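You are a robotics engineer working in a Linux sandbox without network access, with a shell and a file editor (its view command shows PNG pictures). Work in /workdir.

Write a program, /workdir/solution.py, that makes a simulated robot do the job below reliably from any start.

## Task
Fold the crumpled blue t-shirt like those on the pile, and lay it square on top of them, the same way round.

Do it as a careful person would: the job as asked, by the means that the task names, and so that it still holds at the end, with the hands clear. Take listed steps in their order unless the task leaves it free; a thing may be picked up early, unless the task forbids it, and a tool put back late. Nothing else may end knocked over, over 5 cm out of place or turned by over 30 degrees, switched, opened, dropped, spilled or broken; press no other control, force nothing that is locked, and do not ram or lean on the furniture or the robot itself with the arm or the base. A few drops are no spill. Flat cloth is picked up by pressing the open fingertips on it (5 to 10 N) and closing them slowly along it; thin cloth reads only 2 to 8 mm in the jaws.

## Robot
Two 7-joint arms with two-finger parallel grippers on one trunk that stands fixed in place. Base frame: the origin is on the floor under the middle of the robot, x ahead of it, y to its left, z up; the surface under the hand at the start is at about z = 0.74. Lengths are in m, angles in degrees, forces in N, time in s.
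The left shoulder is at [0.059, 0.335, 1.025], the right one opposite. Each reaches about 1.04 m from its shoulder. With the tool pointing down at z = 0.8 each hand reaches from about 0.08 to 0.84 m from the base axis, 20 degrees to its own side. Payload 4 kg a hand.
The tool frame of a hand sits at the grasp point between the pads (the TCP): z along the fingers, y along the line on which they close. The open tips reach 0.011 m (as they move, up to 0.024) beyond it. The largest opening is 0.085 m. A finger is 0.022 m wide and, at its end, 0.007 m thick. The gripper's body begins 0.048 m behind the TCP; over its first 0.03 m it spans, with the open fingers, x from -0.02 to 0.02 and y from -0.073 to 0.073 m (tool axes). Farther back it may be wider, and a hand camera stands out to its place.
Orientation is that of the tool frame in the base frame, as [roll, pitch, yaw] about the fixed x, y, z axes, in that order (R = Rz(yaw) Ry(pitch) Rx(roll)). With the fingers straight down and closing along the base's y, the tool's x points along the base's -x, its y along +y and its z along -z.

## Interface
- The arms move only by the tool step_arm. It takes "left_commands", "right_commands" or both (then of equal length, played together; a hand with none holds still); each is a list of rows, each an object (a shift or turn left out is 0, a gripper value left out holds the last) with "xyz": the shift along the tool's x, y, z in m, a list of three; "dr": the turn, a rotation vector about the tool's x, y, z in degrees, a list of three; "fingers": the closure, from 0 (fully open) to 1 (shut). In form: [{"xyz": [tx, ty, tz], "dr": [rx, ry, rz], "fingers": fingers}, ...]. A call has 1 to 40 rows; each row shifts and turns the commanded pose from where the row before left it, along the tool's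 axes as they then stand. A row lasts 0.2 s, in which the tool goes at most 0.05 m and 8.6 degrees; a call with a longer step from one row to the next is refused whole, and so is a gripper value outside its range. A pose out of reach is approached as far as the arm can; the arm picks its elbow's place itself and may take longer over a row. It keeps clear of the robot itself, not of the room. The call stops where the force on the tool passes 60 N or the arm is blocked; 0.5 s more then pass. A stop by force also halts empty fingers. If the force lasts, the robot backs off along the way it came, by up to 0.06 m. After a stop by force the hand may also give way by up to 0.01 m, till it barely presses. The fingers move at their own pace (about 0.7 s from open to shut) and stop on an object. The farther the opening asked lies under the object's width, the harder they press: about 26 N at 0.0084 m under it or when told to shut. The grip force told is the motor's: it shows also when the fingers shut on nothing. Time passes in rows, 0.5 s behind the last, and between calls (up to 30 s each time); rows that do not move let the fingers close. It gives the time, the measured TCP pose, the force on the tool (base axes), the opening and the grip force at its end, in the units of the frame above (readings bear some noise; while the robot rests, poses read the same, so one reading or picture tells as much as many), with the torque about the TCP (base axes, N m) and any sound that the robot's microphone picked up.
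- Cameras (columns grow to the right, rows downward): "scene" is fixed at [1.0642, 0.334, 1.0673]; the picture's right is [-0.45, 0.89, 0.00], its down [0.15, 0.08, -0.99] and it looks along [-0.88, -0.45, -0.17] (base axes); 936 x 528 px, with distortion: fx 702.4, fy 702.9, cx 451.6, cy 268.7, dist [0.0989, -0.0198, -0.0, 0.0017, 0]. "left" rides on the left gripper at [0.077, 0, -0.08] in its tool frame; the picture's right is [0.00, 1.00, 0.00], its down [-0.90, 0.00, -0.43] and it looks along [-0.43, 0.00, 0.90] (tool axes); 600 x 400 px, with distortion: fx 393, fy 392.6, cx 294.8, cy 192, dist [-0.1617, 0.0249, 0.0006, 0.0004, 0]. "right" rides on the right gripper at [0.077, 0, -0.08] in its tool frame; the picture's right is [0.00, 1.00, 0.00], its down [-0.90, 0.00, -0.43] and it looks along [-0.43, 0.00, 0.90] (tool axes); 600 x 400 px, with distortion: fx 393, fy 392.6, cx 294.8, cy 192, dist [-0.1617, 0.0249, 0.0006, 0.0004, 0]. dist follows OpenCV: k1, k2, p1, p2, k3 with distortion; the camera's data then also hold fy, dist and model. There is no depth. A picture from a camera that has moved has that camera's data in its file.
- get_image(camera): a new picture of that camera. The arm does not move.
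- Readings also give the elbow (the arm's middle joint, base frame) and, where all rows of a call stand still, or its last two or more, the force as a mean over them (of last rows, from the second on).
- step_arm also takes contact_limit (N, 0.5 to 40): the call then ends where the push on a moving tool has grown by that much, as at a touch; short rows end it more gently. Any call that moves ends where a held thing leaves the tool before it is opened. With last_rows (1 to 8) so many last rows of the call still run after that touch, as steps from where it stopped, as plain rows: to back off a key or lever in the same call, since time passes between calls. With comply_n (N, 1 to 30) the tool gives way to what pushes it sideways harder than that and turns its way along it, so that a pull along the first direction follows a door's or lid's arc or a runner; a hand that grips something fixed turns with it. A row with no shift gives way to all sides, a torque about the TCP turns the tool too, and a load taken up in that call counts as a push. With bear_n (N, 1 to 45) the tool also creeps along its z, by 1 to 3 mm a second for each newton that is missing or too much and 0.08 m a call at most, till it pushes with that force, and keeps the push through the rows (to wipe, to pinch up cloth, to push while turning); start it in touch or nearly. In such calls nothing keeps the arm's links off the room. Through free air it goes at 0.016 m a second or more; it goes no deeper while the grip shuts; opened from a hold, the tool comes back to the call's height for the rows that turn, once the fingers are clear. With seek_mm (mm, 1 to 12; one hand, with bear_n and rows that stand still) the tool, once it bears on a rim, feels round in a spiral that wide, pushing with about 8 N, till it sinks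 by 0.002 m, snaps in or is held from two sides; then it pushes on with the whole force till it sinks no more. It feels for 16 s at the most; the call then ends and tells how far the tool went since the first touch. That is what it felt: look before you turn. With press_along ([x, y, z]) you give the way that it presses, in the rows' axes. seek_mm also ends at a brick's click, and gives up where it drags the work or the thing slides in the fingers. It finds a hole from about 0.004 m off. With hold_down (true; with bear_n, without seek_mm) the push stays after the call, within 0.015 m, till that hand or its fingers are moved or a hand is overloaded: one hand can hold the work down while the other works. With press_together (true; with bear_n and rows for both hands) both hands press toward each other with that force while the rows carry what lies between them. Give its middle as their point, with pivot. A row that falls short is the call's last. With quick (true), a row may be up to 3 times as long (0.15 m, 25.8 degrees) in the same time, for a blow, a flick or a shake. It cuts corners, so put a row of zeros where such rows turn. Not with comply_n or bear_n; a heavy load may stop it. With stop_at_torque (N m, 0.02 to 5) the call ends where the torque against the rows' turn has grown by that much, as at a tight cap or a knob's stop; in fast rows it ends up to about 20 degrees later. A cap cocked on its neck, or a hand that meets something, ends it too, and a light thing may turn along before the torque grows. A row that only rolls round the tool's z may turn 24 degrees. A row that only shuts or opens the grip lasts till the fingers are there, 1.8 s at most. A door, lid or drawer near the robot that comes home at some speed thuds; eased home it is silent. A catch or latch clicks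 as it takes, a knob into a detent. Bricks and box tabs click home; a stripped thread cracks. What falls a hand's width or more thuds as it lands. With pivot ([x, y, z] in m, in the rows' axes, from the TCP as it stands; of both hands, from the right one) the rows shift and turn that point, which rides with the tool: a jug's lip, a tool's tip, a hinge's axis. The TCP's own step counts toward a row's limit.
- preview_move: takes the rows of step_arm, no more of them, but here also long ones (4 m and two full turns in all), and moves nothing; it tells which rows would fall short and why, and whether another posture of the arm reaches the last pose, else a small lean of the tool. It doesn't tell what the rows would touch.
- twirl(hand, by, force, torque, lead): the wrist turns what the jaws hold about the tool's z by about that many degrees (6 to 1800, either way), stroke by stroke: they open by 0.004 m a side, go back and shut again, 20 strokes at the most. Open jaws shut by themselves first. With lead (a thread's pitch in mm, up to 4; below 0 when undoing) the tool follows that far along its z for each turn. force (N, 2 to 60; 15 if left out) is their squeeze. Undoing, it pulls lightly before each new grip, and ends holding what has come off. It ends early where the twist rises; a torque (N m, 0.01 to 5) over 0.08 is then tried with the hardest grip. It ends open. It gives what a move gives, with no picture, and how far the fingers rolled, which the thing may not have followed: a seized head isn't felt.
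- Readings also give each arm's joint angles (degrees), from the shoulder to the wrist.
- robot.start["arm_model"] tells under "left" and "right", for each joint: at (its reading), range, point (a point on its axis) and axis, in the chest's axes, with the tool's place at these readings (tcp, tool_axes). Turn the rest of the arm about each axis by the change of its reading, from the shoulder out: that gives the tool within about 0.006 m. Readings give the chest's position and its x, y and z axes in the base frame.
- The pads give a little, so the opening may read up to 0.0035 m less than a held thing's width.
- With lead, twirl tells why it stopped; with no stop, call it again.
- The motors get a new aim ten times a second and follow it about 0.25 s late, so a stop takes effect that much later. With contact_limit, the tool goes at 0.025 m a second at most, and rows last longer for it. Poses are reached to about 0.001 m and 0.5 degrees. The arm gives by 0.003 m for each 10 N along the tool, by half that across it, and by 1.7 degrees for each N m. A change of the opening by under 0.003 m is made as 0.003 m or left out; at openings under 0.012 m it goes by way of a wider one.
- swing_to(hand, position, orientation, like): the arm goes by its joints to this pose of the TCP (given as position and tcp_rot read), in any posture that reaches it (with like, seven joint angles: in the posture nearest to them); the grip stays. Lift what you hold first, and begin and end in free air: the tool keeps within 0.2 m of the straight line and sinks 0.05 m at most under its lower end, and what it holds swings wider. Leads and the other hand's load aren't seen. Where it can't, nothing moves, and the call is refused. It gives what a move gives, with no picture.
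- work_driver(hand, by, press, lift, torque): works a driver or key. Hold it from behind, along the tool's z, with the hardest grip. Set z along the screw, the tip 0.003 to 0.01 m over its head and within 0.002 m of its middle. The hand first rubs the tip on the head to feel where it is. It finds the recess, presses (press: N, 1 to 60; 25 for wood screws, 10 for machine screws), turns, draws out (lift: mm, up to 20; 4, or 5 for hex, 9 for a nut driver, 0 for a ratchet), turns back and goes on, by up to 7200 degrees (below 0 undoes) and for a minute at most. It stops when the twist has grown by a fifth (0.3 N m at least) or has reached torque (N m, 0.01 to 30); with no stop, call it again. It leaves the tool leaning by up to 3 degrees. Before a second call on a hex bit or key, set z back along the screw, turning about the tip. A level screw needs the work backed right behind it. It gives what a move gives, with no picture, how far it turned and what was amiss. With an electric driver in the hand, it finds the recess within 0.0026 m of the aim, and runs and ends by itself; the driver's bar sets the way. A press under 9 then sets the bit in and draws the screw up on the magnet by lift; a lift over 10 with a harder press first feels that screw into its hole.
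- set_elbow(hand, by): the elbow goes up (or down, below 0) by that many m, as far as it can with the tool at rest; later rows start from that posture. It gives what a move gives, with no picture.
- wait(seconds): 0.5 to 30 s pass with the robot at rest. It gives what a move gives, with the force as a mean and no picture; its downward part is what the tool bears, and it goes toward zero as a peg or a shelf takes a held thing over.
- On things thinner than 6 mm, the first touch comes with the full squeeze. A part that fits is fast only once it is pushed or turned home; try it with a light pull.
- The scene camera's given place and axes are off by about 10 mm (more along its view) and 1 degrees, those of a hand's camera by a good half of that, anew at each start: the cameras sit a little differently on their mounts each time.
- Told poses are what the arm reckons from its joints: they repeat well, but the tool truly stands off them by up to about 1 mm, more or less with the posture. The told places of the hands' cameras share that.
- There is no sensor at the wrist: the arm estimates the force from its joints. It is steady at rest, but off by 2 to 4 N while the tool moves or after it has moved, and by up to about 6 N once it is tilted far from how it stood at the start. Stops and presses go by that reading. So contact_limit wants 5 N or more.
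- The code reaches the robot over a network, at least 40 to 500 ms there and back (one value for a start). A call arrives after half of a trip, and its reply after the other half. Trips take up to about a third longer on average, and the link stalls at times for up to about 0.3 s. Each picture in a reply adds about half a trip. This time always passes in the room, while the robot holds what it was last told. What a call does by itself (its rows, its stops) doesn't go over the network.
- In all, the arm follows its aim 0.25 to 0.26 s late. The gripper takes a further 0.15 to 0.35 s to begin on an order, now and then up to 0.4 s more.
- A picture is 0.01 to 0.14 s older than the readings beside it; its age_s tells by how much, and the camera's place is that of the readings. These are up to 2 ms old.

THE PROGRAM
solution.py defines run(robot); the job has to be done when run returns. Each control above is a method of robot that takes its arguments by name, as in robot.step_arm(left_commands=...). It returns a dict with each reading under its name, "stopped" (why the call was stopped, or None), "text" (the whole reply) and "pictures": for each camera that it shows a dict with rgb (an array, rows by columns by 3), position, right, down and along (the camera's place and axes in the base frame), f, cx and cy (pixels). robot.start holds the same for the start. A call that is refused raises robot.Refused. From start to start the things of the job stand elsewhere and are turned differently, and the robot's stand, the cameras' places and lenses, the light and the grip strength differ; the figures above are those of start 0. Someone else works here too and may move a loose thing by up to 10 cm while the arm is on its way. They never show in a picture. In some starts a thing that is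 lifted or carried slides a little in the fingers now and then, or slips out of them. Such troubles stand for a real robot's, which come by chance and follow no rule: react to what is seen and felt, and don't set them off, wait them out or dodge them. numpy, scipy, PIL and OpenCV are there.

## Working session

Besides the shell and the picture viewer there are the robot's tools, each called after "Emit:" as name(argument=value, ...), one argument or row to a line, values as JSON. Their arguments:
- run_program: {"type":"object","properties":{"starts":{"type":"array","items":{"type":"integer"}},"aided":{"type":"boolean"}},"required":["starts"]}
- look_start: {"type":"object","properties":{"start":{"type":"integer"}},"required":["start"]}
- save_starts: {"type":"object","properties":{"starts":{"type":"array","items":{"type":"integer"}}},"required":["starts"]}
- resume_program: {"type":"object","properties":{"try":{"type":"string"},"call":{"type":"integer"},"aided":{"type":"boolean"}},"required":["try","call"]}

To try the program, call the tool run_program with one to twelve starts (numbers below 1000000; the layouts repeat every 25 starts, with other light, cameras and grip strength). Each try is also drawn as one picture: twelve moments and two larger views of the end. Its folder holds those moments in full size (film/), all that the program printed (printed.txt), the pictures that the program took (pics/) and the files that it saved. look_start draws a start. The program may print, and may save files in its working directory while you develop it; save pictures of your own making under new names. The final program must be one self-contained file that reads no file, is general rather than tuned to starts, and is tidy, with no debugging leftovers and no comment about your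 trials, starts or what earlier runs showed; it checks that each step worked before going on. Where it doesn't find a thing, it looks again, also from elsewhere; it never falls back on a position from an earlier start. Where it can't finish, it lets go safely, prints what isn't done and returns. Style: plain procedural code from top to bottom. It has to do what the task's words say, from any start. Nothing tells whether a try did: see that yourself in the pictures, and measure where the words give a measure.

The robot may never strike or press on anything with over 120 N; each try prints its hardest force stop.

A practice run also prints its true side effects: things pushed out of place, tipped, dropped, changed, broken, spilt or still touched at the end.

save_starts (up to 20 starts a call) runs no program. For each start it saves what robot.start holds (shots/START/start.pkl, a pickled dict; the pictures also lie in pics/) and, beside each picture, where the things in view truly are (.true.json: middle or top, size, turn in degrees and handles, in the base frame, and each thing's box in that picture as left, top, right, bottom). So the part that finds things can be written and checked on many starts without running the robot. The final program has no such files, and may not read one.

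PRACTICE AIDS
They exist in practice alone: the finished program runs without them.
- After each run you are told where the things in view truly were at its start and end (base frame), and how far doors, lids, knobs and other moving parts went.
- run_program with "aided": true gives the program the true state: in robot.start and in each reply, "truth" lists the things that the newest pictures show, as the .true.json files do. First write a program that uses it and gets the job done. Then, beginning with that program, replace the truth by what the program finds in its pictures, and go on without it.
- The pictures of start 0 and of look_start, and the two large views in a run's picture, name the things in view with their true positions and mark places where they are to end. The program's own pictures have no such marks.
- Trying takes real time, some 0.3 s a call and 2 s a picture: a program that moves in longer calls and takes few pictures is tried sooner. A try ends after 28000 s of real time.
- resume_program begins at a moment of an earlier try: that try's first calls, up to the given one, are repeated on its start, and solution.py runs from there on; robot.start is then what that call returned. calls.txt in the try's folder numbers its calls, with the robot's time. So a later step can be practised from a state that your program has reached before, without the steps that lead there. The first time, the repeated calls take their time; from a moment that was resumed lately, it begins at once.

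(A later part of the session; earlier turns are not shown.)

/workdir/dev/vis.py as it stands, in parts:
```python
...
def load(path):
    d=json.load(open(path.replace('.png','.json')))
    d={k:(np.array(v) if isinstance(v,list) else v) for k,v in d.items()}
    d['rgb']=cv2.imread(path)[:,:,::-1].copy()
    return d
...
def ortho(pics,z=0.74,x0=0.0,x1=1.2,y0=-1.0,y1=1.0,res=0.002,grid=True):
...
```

View /workdir/dev/m.png

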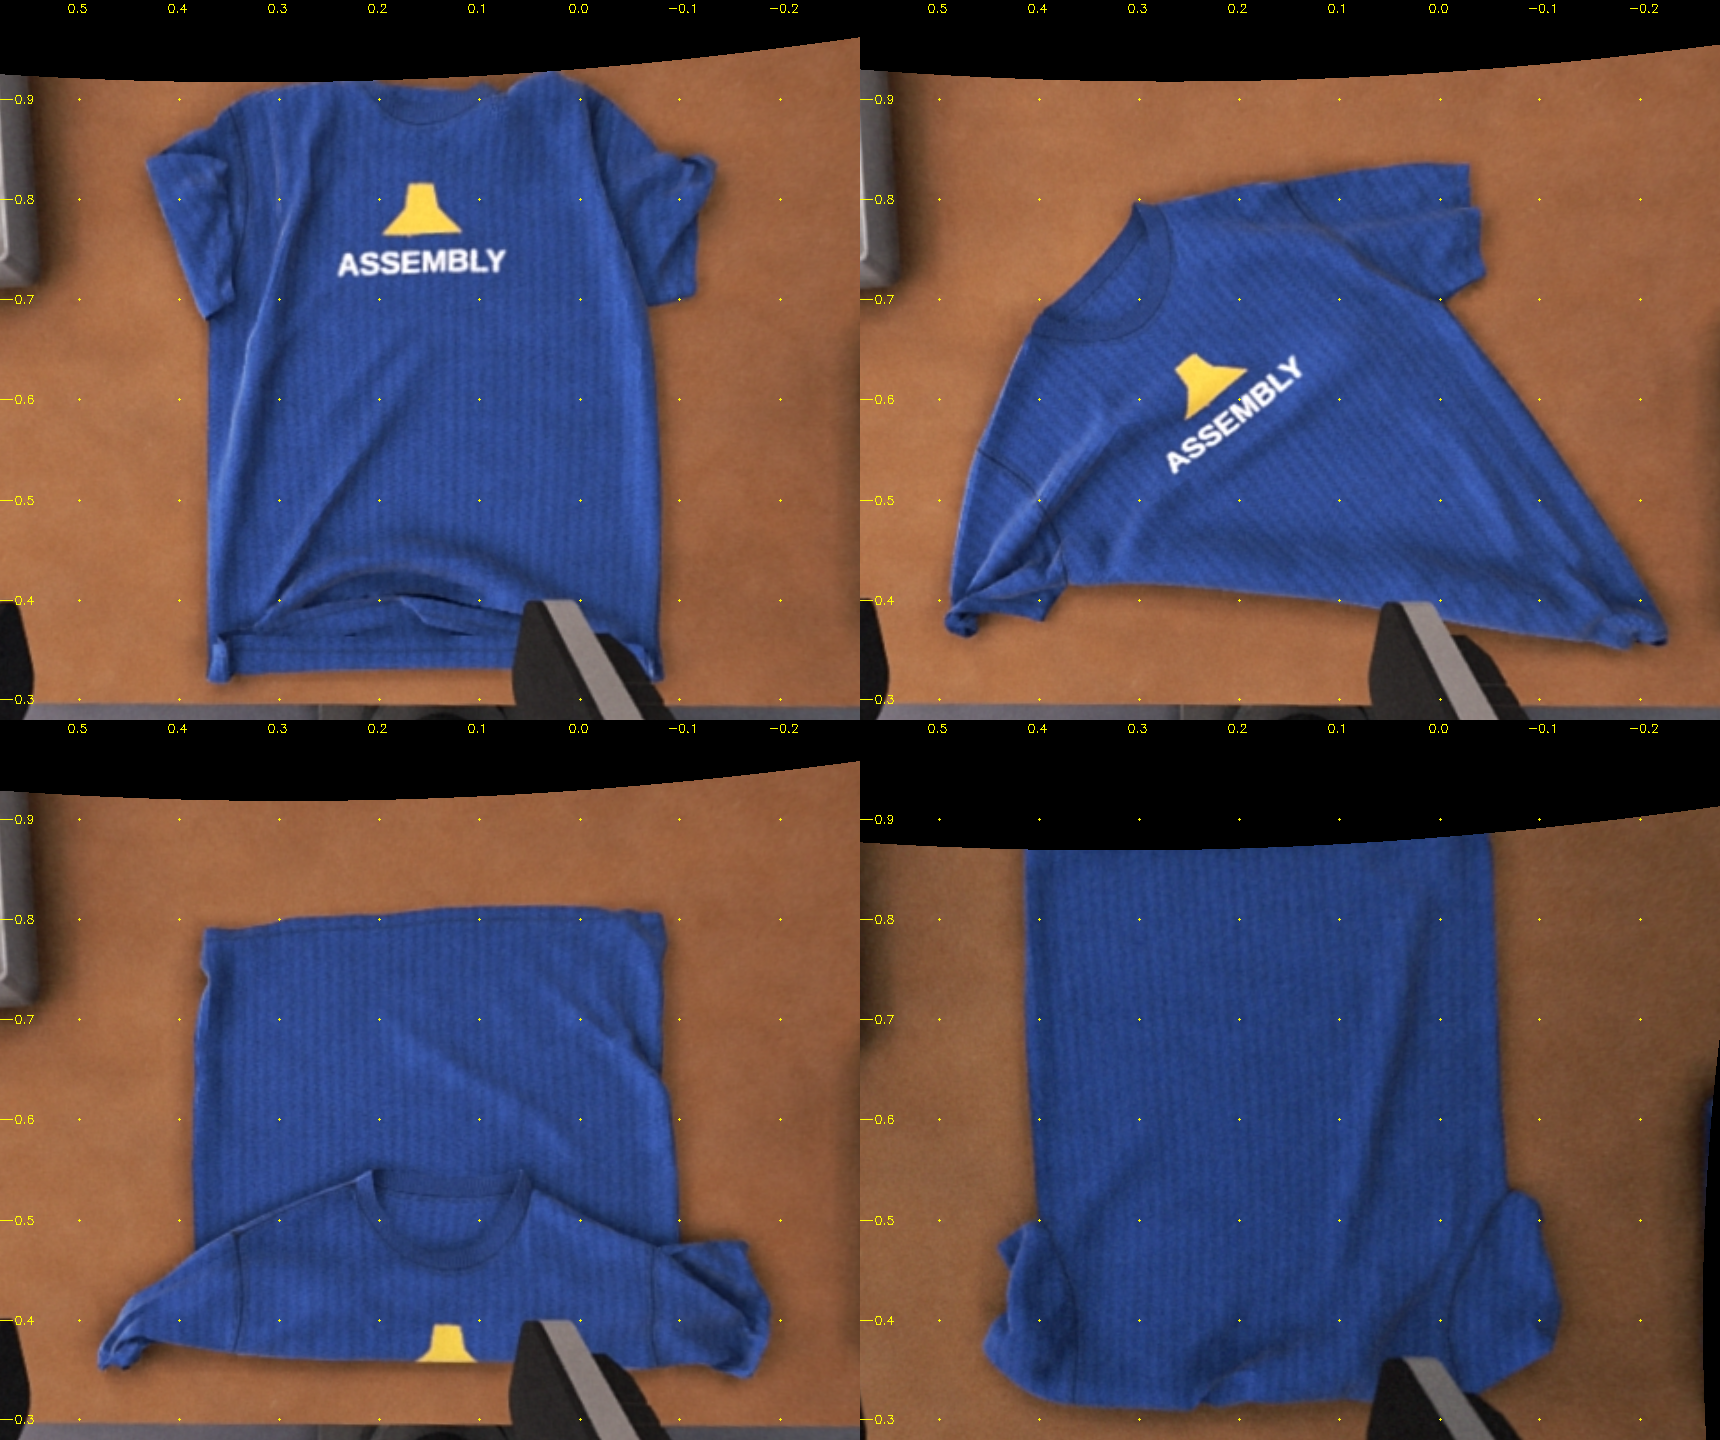

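```bash
cd /workdir/dev; cat > t_sift.py <<'E'
from vis import *
import glob,time
sift=cv2.SIFT_create(contrastThreshold=0.005)
for a,b in (('../runs/005_start0/pics/004_left.png','../runs/005_start0/pics/005_right.png'),('../runs/005_start0/pics/004_left.png','../runs/005_start0/pics/000_left.png'),('../runs/007_start52/pics/000_right.png','../runs/007_start52/pics/000_left.png'),('../runs/004_start0/pics/002_left.png','../runs/004_start0/pics/000_left.png')):
    A,B=load(a),load(b); t=time.time()
    fa,fb=[sift.detectAndCompute(cv2.GaussianBlur(cv2.cvtColor(p['rgb'],cv2.COLOR_RGB2GRAY),(0,0),0.8),None) for p in (A,B)]
    m=[x for x,y in cv2.BFMatcher().knnMatch(fa[1],fb[1],k=2) if x.distance<0.75*y.distance]
    def rays(p,uv):
        K=np.array([[p['f'],0,p['cx']],[0,p['fy'],p['cy']],[0,0,1]])
        n=cv2.undistortPoints(np.array(uv,float).reshape(-1,1,2),K,p['dist']).reshape(-1,2)
        d=n[:,:1]*p['right']+n[:,1:]*p['down']+p['along']; return d/np.linalg.norm(d,axis=1)[:,None]
    ra=rays(A,[fa[0][x.queryIdx].pt for x in m]); rb=rays(B,[fb[0][x.trainIdx].pt for x in m])
    pa=A['position']+ra*((0.74-A['position'][2])/ra[:,2])[:,None]; pb=B['position']+rb*((0.74-B['position'][2])/rb[:,2])[:,None]
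    d=np.linalg.norm(pa-pb,axis=1)
    print(len(fa[0]),len(fb[0]),len(m),(d<0.03).sum(),(d<0.08).sum(),np.round(np.median((pa-pb)[d<0.03],0),4),time.time()-t)
A,B=load('../runs/005_start0/pics/004_left.png'),load('../runs/005_start0/pics/005_right.png')
o=[]
for p in (A,B):
    g=ortho([p],x0=0.25,x1=1.05,y0=-0.6,y1=0.6,grid=False).astype('f').mean(2)
    o.append(np.clip(128+ 40*(cv2.GaussianBlur(g,(0,0),2)-cv2.GaussianBlur(g,(0,0),10)),0,255))
cv2.imwrite('m.png',np.vstack(o))
E
python3 t_sift.py
```

```text
2024 1022 40 3 7 [0.0043 0.0075 0.    ] 0.23780202865600586
2024 1835 72 8 23 [-0.0212  0.0132  0.    ] 0.21180057525634766
1326 3427 37 1 2 [-0.0087 -0.0023  0.    ] 0.22409653663635254
2005 1835 122 87 97 [-0.0027  0.0038  0.    ] 0.21524786949157715[ WARN:0@1.143] global loadsave.cpp:1063 imwrite_ Unsupported depth image for selected encoder is fallbacked to CV_8U.
```

View /workdir/dev/m.png

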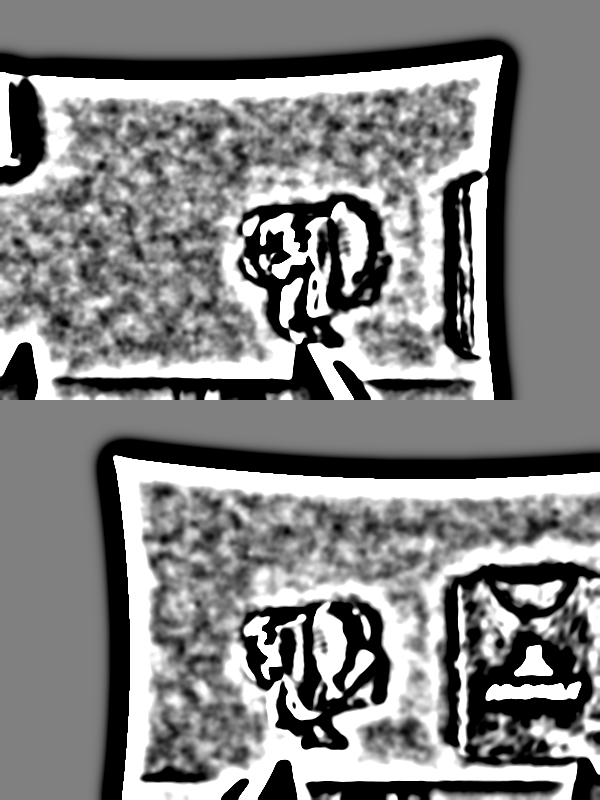

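```bash
cd /workdir; ls; ls dev runs; cat dev/lib0.py; cat dev/wrap.py
```

```text
dev
pics
runs
shots
solution.py
start0
dev:
base.py
e1.py
e2.py
e3.py
kin.py
lib0.py
m.png
mock.py
mont.py
ov.py
ov0.png
ov1.png
sheet.py
t_sift.py
vis.py
wrap.py

runs:
002_start1
004_start0
005_start0
005_start21
005_start25
006_start0
006_start2
006_start21
006_start25
006_start27
006_start34
006_start46
006_start50
006_start52
006_start59
006_start71
006_start9
007_start0
007_start2
007_start21
007_start25
007_start27
007_start34
007_start46
007_start50
007_start52
007_start59
007_start71
007_start9
import time, sys, os
import numpy as np
import cv2
from scipy.spatial.transform import Rotation as Rot

HANDS = ("left", "right")
S = {}
SH = {"left": np.array([0.059, 0.335, 1.025]), "right": np.array([0.059, -0.335, 1.025])}

def note(reply):
    S["last"] = reply
    if "truth" in reply:
        for t in reply["truth"]:
            if t["name"] == "works t-shirt":
                S["truth"] = t
    return reply

def pose(hand):
    r = S["last"]
    return np.array(r[hand + "_position"], float), Rot.from_euler("xyz", r[hand + "_tcp_rot"], degrees=True).as_matrix()

def tool(heading=0.0, lean=0.0, roll=0.0):
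    return (Rot.from_euler("z", heading, degrees=True) * Rot.from_euler("y", -lean, degrees=True) * Rot.from_euler("x", 180, degrees=True) * Rot.from_euler("z", roll, degrees=True)).as_matrix()

def rows_for(p, R, poses):
    rows = []
    for q, Q, f in poses:
        row = {"xyz": (R.T @ (q - p)).tolist(), "dr": Rot.from_matrix(R.T @ Q).as_rotvec(degrees=True).tolist()}
        if f is not None:
            row["fingers"] = float(f)
        rows.append(row)
        p, R = q, Q
    return rows

def brief(r, hands):
    return " ".join("%s p%s F%s w%.4f q%s" % (h[0], r[h + "_position"], r[h + "_force"], r[h + "_gripper_width"], [int(a) for a in r[h + "_joint angles"]]) for h in hands)

def extra(r):
    return [l for l in r["text"].split("\n") if not l.startswith(("t:", "left_", "right_", "chest", "left joints", "right joints"))]

def play(robot, tracks, **kw):
    cmds = {h + "_commands": rows_for(*pose(h), tr) for h, tr in tracks.items()}
    count = len(next(iter(cmds.values())))
    t0 = time.time(); s0 = S["last"]["t"]
    for i in range(0, count, 40):
        r = note(robot.step_arm(**{k: v[i:i + 40] for k, v in cmds.items()}, **kw))
        S["n"] = S.get("n", 0) + 1
    err = {h[0]: np.round(1000 * (pose(h)[0] - tr[-1][0]), 1).tolist() for h, tr in tracks.items()}
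    print("#%d play %d t=%.1f dt=%.1f real=%.1f" % (S["n"], count, r["t"], r["t"] - s0, time.time() - t0), r["stopped"], "err", err, brief(r, tracks), extra(r), flush=True)
    return r

def path(robot, ways, step=0.048, turn=8.4, fingers=None, **kw):
    """ways: hand -> list of (position, rotation); all lists equally long."""
    at = {h: pose(h) for h in ways}
    tracks = {h: [] for h in ways}
    for i in range(len(next(iter(ways.values())))):
        goal = {h: (at[h][0] if w[i][0] is None else np.array(w[i][0], float), at[h][1] if w[i][1] is None else w[i][1]) for h, w in ways.items()}
        st = step[i] if isinstance(step, (list, tuple)) else step
        n = 1
        for h in ways:
            n = max(n, int(np.ceil(np.linalg.norm(goal[h][0] - at[h][0]) / st)), int(np.ceil(np.degrees(Rot.from_matrix(at[h][1].T @ goal[h][1]).magnitude()) / turn)))
        for h in ways:
            (p, R), (q, Q) = at[h], goal[h]
            v = Rot.from_matrix(R.T @ Q).as_rotvec()
            tracks[h] += [(p + (q - p) * k / n, R @ Rot.from_rotvec(v * k / n).as_matrix(), (fingers or {}).get(h)) for k in range(1, n + 1)]
        at = goal
    return play(robot, tracks, **kw)

def go(robot, left=None, right=None, **kw):
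    ways = {h: (w if isinstance(w, list) else [w]) for h, w in (("left", left), ("right", right)) if w is not None}
    return path(robot, ways, **kw)

def grip(robot, **f):
    return play(robot, {h: [(*pose(h), v)] for h, v in f.items()})

def unwind(robot):
    tracks = {}
    for h in HANDS:
        p, R = pose(h)
        j7 = S["last"][h + "_joint angles"][6]
        a = -180 * np.sign(j7) * (1 if h == "left" else -1)
        tracks[h] = [(p, R @ Rot.from_euler("z", a * k / 8, degrees=True).as_matrix(), None) for k in range(1, 9)]
    play(robot, tracks)

def shot(robot, cam):
    r = robot.get_image(camera=cam)
    S["n"] = S.get("n", 0) + 1
    for t in r.get("truth", []):
        if t["name"] == "works t-shirt":
            S["truth"] = t
    t = S.get("truth", {})
    print("#%d shot" % S["n"], cam, t.get("own_corners"), t.get("neck"), t.get("lies_open"), t.get("top_z"), flush=True)
    return r["pictures"][cam]

def pinch(robot, spots, opening=0.5, press=7):
    """spots: hand -> (xy, rotation)"""
    path(robot, {h: [([*xy, 0.85], R), ([*xy, 0.775], R)] for h, (xy, R) in spots.items()}, fingers={h: opening for h in spots})
    play(robot, {h: [(*pose(h), None)] * 3 for h in spots}, bear_n=press)
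    play(robot, {h: [(*pose(h), f) for f in np.linspace(opening, 1, 5)[1:]] for h in spots}, bear_n=press)

def rod(a, t):
    K = np.array([[0, -a[2], a[1]], [a[2], 0, -a[0]], [-a[1], a[0], 0]])
    return np.eye(3) + np.sin(t) * K + (1 - np.cos(t)) * K @ K

def fk(hand, q):
    m = S["model"][hand]; c = S["chest"]
    R = np.eye(3); t = np.zeros(3); P = []; A = []
    for i in range(7):
        p, a = np.array(m["point"][i]) + c, np.array(m["axis"][i])
        P.append(R @ p + t); A.append(R @ a)
        Q = rod(a, np.radians(q[i] - m["at"][i]))
        t = t + R @ (p - Q @ p); R = R @ Q
    p = R @ (np.array(m["tcp"]) + c) + t; P = np.array(P); A = np.array(A)
    return p, R @ np.array(m["tool_axes"]).T, np.vstack([np.cross(A, p - P).T, A.T]), P

def ik(hand, p, R):
    w = p - 0.31 * R[:, 2] - SH[hand]
    az = np.degrees(np.arctan2(w[1], w[0]))
    q = np.array([-az if hand == "left" else az, 20, 0, 80, 0, 60, 0.0])
    for _ in range(60):
        a, B, J, _ = fk(hand, q)
        e = np.r_[p - a, Rot.from_matrix(R @ B.T).as_rotvec()]
        if np.abs(e).max() < 1e-3: break
        J[:, 2] = 0
        dq = np.degrees(J.T @ np.linalg.solve(J @ J.T + 1e-3 * np.eye(6), e))
        q = q + dq * min(1, 15 / np.abs(dq).max())
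        q[3] = max(q[3], 5)
    return q

def swing(robot, hand, p, R):
    p = np.array(p, float)
    t0 = time.time(); s0 = S["last"]["t"]
    q = ik(hand, p, R)
    r = note(robot.swing_to(hand=hand, position=p.tolist(), orientation=Rot.from_matrix(R).as_euler("xyz", degrees=True).tolist(), like=q.tolist()))
    S["n"] = S.get("n", 0) + 1
    print("#%d swing t=%.1f dt=%.1f real=%.1f" % (S["n"], r["t"], r["t"] - s0, time.time() - t0), np.round(q), r["stopped"], brief(r, [hand]), extra(r), flush=True)

def aim(hand, p, heading=None, least=0):
    """Tool turned to heading (default: away from the shoulder), leaning as little as reach allows."""
    p = np.array(p, float); d = p - SH[hand]
    if heading is None:
        heading = np.degrees(np.arctan2(d[1], d[0]))
    best = None
    for lean in range(least, 111, 5):
        R = tool(heading, lean)
        w = d - 0.31 * R[:, 2]; n = np.linalg.norm(w)
        if best is None or n < best[0]: best = (n, R)
        if n > 0.69: continue
        a = np.arccos(np.clip((n * n + 0.314 ** 2 - 0.421 ** 2) / (2 * n * 0.314), -1, 1))
        u = w / n; up = np.array([0, 0, 1.0]) - u * u[2]; up /= np.linalg.norm(up)
        fore = u * np.cos(a) - up * np.sin(a)
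        if fore @ R[:, 2] > np.cos(np.radians(105)):
            return (p, R)
    return (p, best[1])

def pinch2(robot, spots, opening=0.4, press=7, top=0.745):
    """spots: hand -> (xy, heading)"""
    ways = {}
    for h, (xy, heading) in spots.items():
        _, R = aim(h, [*xy, 0.77], heading)
        tip = np.array([*xy, top + 0.012 + 0.011 * np.hypot(R[0, 2], R[1, 2])])
        p = tip - 0.022 * R[:, 2]
        ways[h] = [(p + [0, 0, 0.07], R), (p, R)]
    path(robot, ways, fingers={h: opening for h in spots})
    fs = [opening] * 5 + list(np.linspace(opening, 1, 6)[1:]) + [1.0] * 3
    play(robot, {h: [(pose(h)[0] + pose(h)[1][:, 0] * 0.0002 * (k % 2), pose(h)[1], f) for k, f in enumerate(fs)] for h in spots}, bear_n=press)

def release(robot, hands, opening=0.4, rise=0.08):
    play(robot, {h: [(pose(h)[0] + [0, 0, 0.0003 * k], pose(h)[1], opening) for k in range(1, 5)] + [(pose(h)[0] + [0, 0, rise * k / 3], pose(h)[1], opening) for k in range(1, 4)] for h in hands})

def variant():
    return int(os.getcwd().split("start")[-1].split("_")[0])

def lean_for(hand, p, heading, lean):
    """The lean nearest to the wanted one at which the arm, elbow up, reaches p."""
    t = np.radians(np.arange(-45, 121, 0.5)); h = np.radians(heading)
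    z = np.column_stack([np.sin(t) * np.cos(h), np.sin(t) * np.sin(h), -np.cos(t)])
    w = p - SH[hand] - 0.31 * z; n = np.linalg.norm(w, axis=1); u = w / n[:, None]
    a = np.arccos(np.clip((n * n + 0.314 ** 2 - 0.421 ** 2) / (2 * n * 0.314), -1, 1))
    up = np.array([0, 0, 1.0]) - u * u[:, 2:]; up /= np.linalg.norm(up, axis=1)[:, None]
    bend = np.degrees(np.arccos(np.clip(((u * np.cos(a)[:, None] - up * np.sin(a)[:, None]) * z).sum(1), -1, 1)))
    miss = np.maximum(n - 0.70, 0) + np.maximum(0.28 - n, 0) + np.maximum(bend - 106, 0) * 0.005
    k = np.argmin(miss * 3000 + np.abs(np.degrees(t) - lean))
    return np.degrees(t[k]), miss[k]

def stance(hand):
    p, R = pose(hand)
    heading = np.degrees(np.arctan2(R[0, 1], -R[1, 1]))
    B = tool(heading).T @ R
    return np.r_[p, heading, np.degrees(np.arctan2(B[0, 2], B[2, 2]))]

def travel(robot, left=None, right=None, step=0.048, fingers=None, **kw):
    """left/right: list of [x, y, z, heading, lean]"""
    ways = {h: np.vstack([stance(h), np.atleast_2d(w)]) for h, w in (("left", left), ("right", right)) if w is not None}
    legs = len(next(iter(ways.values()))) - 1
    s = np.linspace(0, legs, 40 * legs + 1)
    dense = {}
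    for h, w in ways.items():
        d = np.column_stack([np.interp(s, np.arange(legs + 1), w[:, k]) for k in range(5)])
        fit = np.array([lean_for(h, q[:3], q[3], q[4]) for q in d])
        if fit[:, 1].max() > 0.02: print("  beyond reach", h, fit[:, 1].max().round(3), d[fit[:, 1].argmax()].round(2))
        d[1:, 4] = fit[1:, 0]
        dense[h] = d
    k = 3 if kw.get("quick") else 1
    cost = np.max([np.maximum(np.linalg.norm(np.diff(d[:, :3], axis=0), axis=1) / step, np.linalg.norm(np.diff(d[:, 3:], axis=0), axis=1) / (8.0 * k)) for d in dense.values()], axis=0)
    clock = np.r_[0, np.cumsum(cost + 1e-6)]
    ticks = np.linspace(0, clock[-1], int(clock[-1]) + 2)[1:]
    tracks = {}
    for h, d in dense.items():
        q = np.column_stack([np.interp(ticks, clock, d[:, k]) for k in range(5)])
        tracks[h] = [(a[:3], tool(a[3], a[4]), (fingers or {}).get(h)) for a in q]
    return play(robot, tracks, **kw)

def pinch2(robot, spots, opening=0.4, press=7, top=0.745):
    """spots: hand -> (xy, heading)"""
    ways = {}
    for h, (xy, heading) in spots.items():
        lean = lean_for(h, np.array([*xy, 0.79]), heading, 0)[0]
        R = tool(heading, lean)
        p = np.array([*xy, top + 0.012 + 0.011 * abs(np.sin(np.radians(lean)))]) - 0.022 * R[:, 2]
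        ways[h] = [[*(p + [0, 0, 0.08]), heading, lean], [*p, heading, lean]]
    travel(robot, **ways, fingers={h: opening for h in spots})
    fs = [opening] * 5 + list(np.linspace(opening, 1, 6)[1:]) + [1.0] * 3
    play(robot, {h: [(pose(h)[0] + pose(h)[1][:, 0] * 0.0002 * (k % 2), pose(h)[1], f) for k, f in enumerate(fs)] for h in spots}, bear_n=press)

_run = run
def run(robot):
    import sys, traceback
    out = sys.stdout
    sys.stdout = open("log.txt", "w", buffering=1)
    try:
        _run(robot)
    except Exception as e:
        traceback.print_exc(file=sys.stdout)
        out.write("EXC %r\n" % (e,))
    sys.stdout = out
```

```bash
cd /workdir; cat dev/e3.py; cat dev/mock.py; cat dev/vis.py; cat dev/sheet.py; cat dev/mont.py
```

```text
def corners(robot, cam="left"):
    shot(robot, cam)
    return np.array(S["truth"]["own_corners"])

def inward(c, i, d=0.015):
    m = np.array(S["truth"]["centre"][:2]) - c[i, :2]
    return c[i, :2] + d * m / np.linalg.norm(m)

def lay(robot, yc, sep, x0, x1, hang, hl=-10, hr=10):
    def both(x, z, s=sep):
        return [x, yc + s / 2, z, hl, 10], [x, yc - s / 2, z, hr, 10]
    pl, pr = stance("left"), stance("right")
    s0 = np.linalg.norm((pl - pr)[:2])
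    a = [(pl + [0, 0, 0.1, 0, 0], pr + [0, 0, 0.1, 0, 0]), both(x0, 0.76 + hang + 0.05, min(s0, sep)), both(x0, 0.76 + hang + 0.05)]
    travel(robot, left=[w[0] for w in a], right=[w[1] for w in a])
    shot(robot, "scene")
    a = [both(x0 + (x1 - x0) * 0.1, 0.76 + hang - 0.04), both(x0 + (x1 - x0) * 0.55, 0.76 + hang * 0.45), both(x1, 0.785)]
    travel(robot, left=[w[0] for w in a], right=[w[1] for w in a], step=0.04)

def overview(robot, yc, xf):
    travel(robot, left=[xf + 0.2, yc + 0.15, 1.33, 0, 28], right=[xf + 0.2, yc - 0.15, 1.33, 0, 28], fingers={"left": 0, "right": 0})
    shot(robot, "right")
    return corners(robot)

def run(robot):
    note(robot.start)
    S["model"] = robot.start["arm_model"]; S["chest"] = np.array(robot.start["chest position"])
    v = variant() // 25
    pile = max((t for t in robot.start["truth"] if t["name"].startswith("folded")), key=lambda t: t["centre"][2])["centre"]
    xf, yc = pile[0] - 0.24, pile[1] + 0.58
    c = np.array(S["truth"]["own_corners"])
    swing(robot, "left", *aim("left", [0.42, yc + 0.15, 1.05], 0))
    swing(robot, "right", *aim("right", [0.42, yc - 0.5, 1.1], 0))
    pinch2(robot, {"left": (inward(c, 3), -20)})
    travel(robot, left=[stance("left") + [0.03, 0.03, 0.25, 0, 0], [xf + 0.2, yc - 0.25, 1.53, -40, 60], [xf + 0.2, yc - 0.2, 1.5, -40, 60], [xf + 0.2, yc + 0.25, 1.15, -20, 30]])
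    travel(robot, right=[xf + 0.15, yc - 0.25, 1.1, 20, 25])
    c = corners(robot, "right")
    pinch2(robot, {"right": (inward(c, 1), 10)})
    if v % 2 == 1:
        release(robot, ["left"], rise=0.03)
        travel(robot, left=[xf + 0.1, yc + 0.4, 1.2, 0, 30], right=[xf + 0.2, yc - 0.05, 1.56, 30, 70])
        shot(robot, "scene")
        travel(robot, right=[[xf + 0.25, yc + 0.15, 1.52, 30, 70], [xf + 0.25, yc - 0.5, 0.95, 0, 10]])
        travel(robot, left=[xf + 0.2, yc, 1.3, -20, 28])
        corners(robot)
        return
    lay(robot, yc, 0.70, xf + 0.5, xf + 0.08, 0.45)
    release(robot, HANDS)
    c = overview(robot, yc, xf)
    a, b = (2, 3) if c[2, 1] > c[3, 1] else (3, 2)
    pinch2(robot, {"left": (inward(c, a), -10), "right": (inward(c, b), 20)})
    lay(robot, yc, 0.62, xf + 0.55, xf + 0.08, 0.55)
    release(robot, HANDS)
    c = overview(robot, yc, xf)
    a, b = (0, 1) if c[0, 1] > c[1, 1] else (1, 0)
    pinch2(robot, {"left": (inward(c, a, 0.02), 0), "right": (inward(c, b, 0.02), 15)})
    if variant() in (0, 9, 2, 21):
        lay(robot, yc, 0.42, xf + 0.6, xf + 0.05, 0.6)
    else:
        lay(robot, yc, 0.42, xf + 0.1, xf + 0.64, 0.6)
    release(robot, HANDS)
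    c = overview(robot, yc, xf)
"""Kinematic stand-in for the robot: catches plain coding errors and poses out of reach."""
import sys, os, pickle, json, runpy, numpy as np
from scipy.spatial.transform import Rotation as Rot
sys.path.insert(0,'/workdir/dev')
from kin import Arm
class Refused(Exception): pass
class Mock:
    Refused=Refused
    def __init__(s,i):
        s.start=pickle.load(open(f'/workdir/shots/{i%25}/start.pkl','rb'))
        th={}
        for c in ['scene','left','right']:
            for t in json.load(open(f'/workdir/shots/{i%25}/pics/000_{c}.true.json'))['things']: th[(t['name'],tuple(t['centre']))]=t
        s.start['truth']=list(th.values())
        s.arm={h:Arm(s.start,h) for h in('left','right')}; s.q={h:s.arm[h].at.copy() for h in s.arm}; s.t=0.; s.w={h:0.085 for h in s.arm}
    def reply(s,txt=''):
        r={'t':s.t,'stopped':None,'text':txt,'pictures':{},'truth':s.start['truth']}
        for h in s.arm:
            p,R,_,P=s.arm[h].fk(s.q[h])
            r.update({h+'_position':np.round(p,4).tolist(),h+'_tcp_rot':Rot.from_matrix(R).as_euler('xyz',degrees=True).tolist(),h+'_force':[0,0,0],h+'_gripper_width':s.w[h],h+'_joint angles':s.q[h].tolist(),h+'_elbow':P[3].tolist()})
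        return r
    def step_arm(s,left_commands=None,right_commands=None,**kw):
        txt=''; k=3 if kw.get('quick') else 1
        if left_commands and right_commands: assert len(left_commands)==len(right_commands)
        for h,rows in(('left',left_commands),('right',right_commands)):
            if not rows: continue
            assert len(rows)<=40
            p,R,_,_=s.arm[h].fk(s.q[h]); n=len(rows)
            for i,row in enumerate(rows):
                d=np.array(row.get('xyz',[0,0,0])); v=np.array(row.get('dr',[0,0,0]),float)
                if not(np.linalg.norm(d)<=0.05*k and np.linalg.norm(v)<=8.6*k): raise Refused(f'{h} row {i} {d} {v}')
                p=p+R@d; R=R@Rot.from_rotvec(v,degrees=True).as_matrix()
                q=s.q[h].copy(); q[2]*=0.7
                s.q[h],e,f=s.arm[h].ik(q,p,R)
                if e>0.003 or f>1: txt+=f'{h} SHORT row {i} {e:.3f} {f:.0f} {np.round(s.q[h])}\n'; break
                if 'fingers' in row: assert 0<=row['fingers']<=1; s.w[h]=max(0.0035,0.085*(1-row['fingers']))
        s.t+=0.2*n+0.7
        return s.reply(txt)
    def swing_to(s,hand,position,orientation,like=None):
        s.q[hand],e,f=s.arm[hand].ik(like,np.array(position),Rot.from_euler('xyz',orientation,degrees=True).as_matrix()); s.t+=5
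        return s.reply('' if e<0.003 else 'SHORT')
    def wait(s,seconds): s.t+=seconds; return s.reply()
    def set_elbow(s,hand,by): return s.reply()
    def get_image(s,camera): return {'pictures':s.start['pictures'],'truth':s.start['truth']}
if __name__=='__main__':
    for a in sys.argv[1:]:
        d=f'/tmp/mock/x_start{a}'; os.makedirs(d,exist_ok=True); os.chdir(d)
        m=Mock(int(a)); runpy.run_path('/workdir/solution.py')['run'](m)
        print(a,'t=%.0f'%m.t); os.system("grep -n 'SHORT\\|Error' log.txt | sed 's/play.*\\[.\\(left\\|right\\) SHORT/\\1 SHORT/' | cut -c1-200")
import json, cv2, numpy as np
def load(path):
    d=json.load(open(path.replace('.png','.json')))
    d={k:(np.array(v) if isinstance(v,list) else v) for k,v in d.items()}
    d['rgb']=cv2.imread(path)[:,:,::-1].copy()
    return d
def project(p,P):
    d=P-p['position']; z=d@p['along']; zz=np.maximum(z,1e-3)
    x=d@p['right']/zz; y=d@p['down']/zz
    k1,k2,p1,p2,k3=p['dist']; r2=x*x+y*y; g=1+k1*r2+k2*r2**2+k3*r2**3
    u=p['f']*(x*g+2*p1*x*y+p2*(r2+2*x*x))+p['cx']; v=p['fy']*(y*g+p1*(r2+2*y*y)+2*p2*x*y)+p['cy']
    h,w=p['rgb'].shape[:2]
    ok=(z>0.02)&(r2<1.6)&(u>=0)&(u<=w-1)&(v>=0)&(v<=h-1)
    return u,v,ok
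def ortho(pics,z=0.74,x0=0.0,x1=1.2,y0=-1.0,y1=1.0,res=0.002,grid=True):
    X,Y=np.meshgrid(np.arange(x1,x0,-res),np.arange(y1,y0,-res),indexing='ij')
    P=np.dstack([X,Y,np.full_like(X,z)])
    out=np.zeros(X.shape+(3,),np.uint8); best=np.full(X.shape,9.)
    for p in pics:
        u,v,ok=project(p,P)
        im=cv2.remap(p['rgb'],u.astype('f'),v.astype('f'),cv2.INTER_LINEAR)
        d=P-p['position']; n=np.linalg.norm(d,axis=2); c=n*n/np.abs(d[...,2])
        c=c+2*(im.max(2)<35)+2*((v>270)&((abs(u-90)<95)|(abs(u-490)<95)))
        m=ok&(c<best); out[m]=im[m]; best[m]=c[m]
    if grid:
        for x in np.arange(np.ceil(x0*10)/10,x1,0.1):
            r=int((x1-x)/res); cv2.line(out,(0,r),(12,r),(255,255,0),1); cv2.putText(out,'%.1f'%x,(14,r+4),0,0.4,(255,255,0),1)
            for y in np.arange(np.ceil(y0*10)/10,y1,0.1):
                cv2.circle(out,(int((y1-y)/res),r),1,(255,255,0),-1)
        for y in np.arange(np.ceil(y0*10)/10,y1,0.1):
            c=int((y1-y)/res); cv2.putText(out,'%.1f'%y,(c-12,12),0,0.4,(255,255,0),1)
    return out
import sys,glob,os
from vis import *
def stops(run):
    fs=sorted(glob.glob(run+'/pics/*.png')); fs=[f for f in fs if 'scene' not in f and '/000_' not in f]
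    groups=[]
    for f in fs:
        n=int(os.path.basename(f)[:3])
        if groups and n-groups[-1][-1][0]<=1: groups[-1].append((n,f))
        else: groups.append([(n,f)])
    return groups
rows=[]
for run in sys.argv[1:]:
    ims=[]
    for g in stops(run):
        o=ortho([load(f) for _,f in g],x0=0.15,x1=1.1,y0=-0.4,y1=0.7,res=0.0026,grid=False)
        cv2.putText(o,run.split('/')[-1]+' %d'%g[0][0],(4,14),0,0.5,(255,255,0),1); ims.append(o)
    ims=(ims+[np.zeros_like(ims[0])]*4)[:4]
    rows.append(np.hstack(ims))
cv2.imwrite('/workdir/dev/m.png',np.vstack(rows)[:,:,::-1])
import sys, cv2, numpy as np, os
def mont(files, out, cols=3, w=600):
    ims=[]
    for f in files:
        im=cv2.imread(f); h=int(im.shape[0]*w/im.shape[1]); im=cv2.resize(im,(w,h),interpolation=cv2.INTER_AREA)
        cv2.putText(im,'/'.join(f.split('/')[-3:])[-34:],(4,14),0,0.45,(0,255,255),1)
        ims.append(im)
    H=max(i.shape[0] for i in ims)
    ims=[cv2.copyMakeBorder(i,0,H-i.shape[0],0,0,cv2.BORDER_CONSTANT) for i in ims]
    while len(ims)%cols: ims.append(np.zeros_like(ims[0]))
    cv2.imwrite(out,np.vstack([np.hstack(ims[i:i+cols]) for i in range(0,len(ims),cols)]))
if __name__=='__main__':
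    mont(sys.argv[4:],sys.argv[1],int(sys.argv[2]),int(sys.argv[3]))
```

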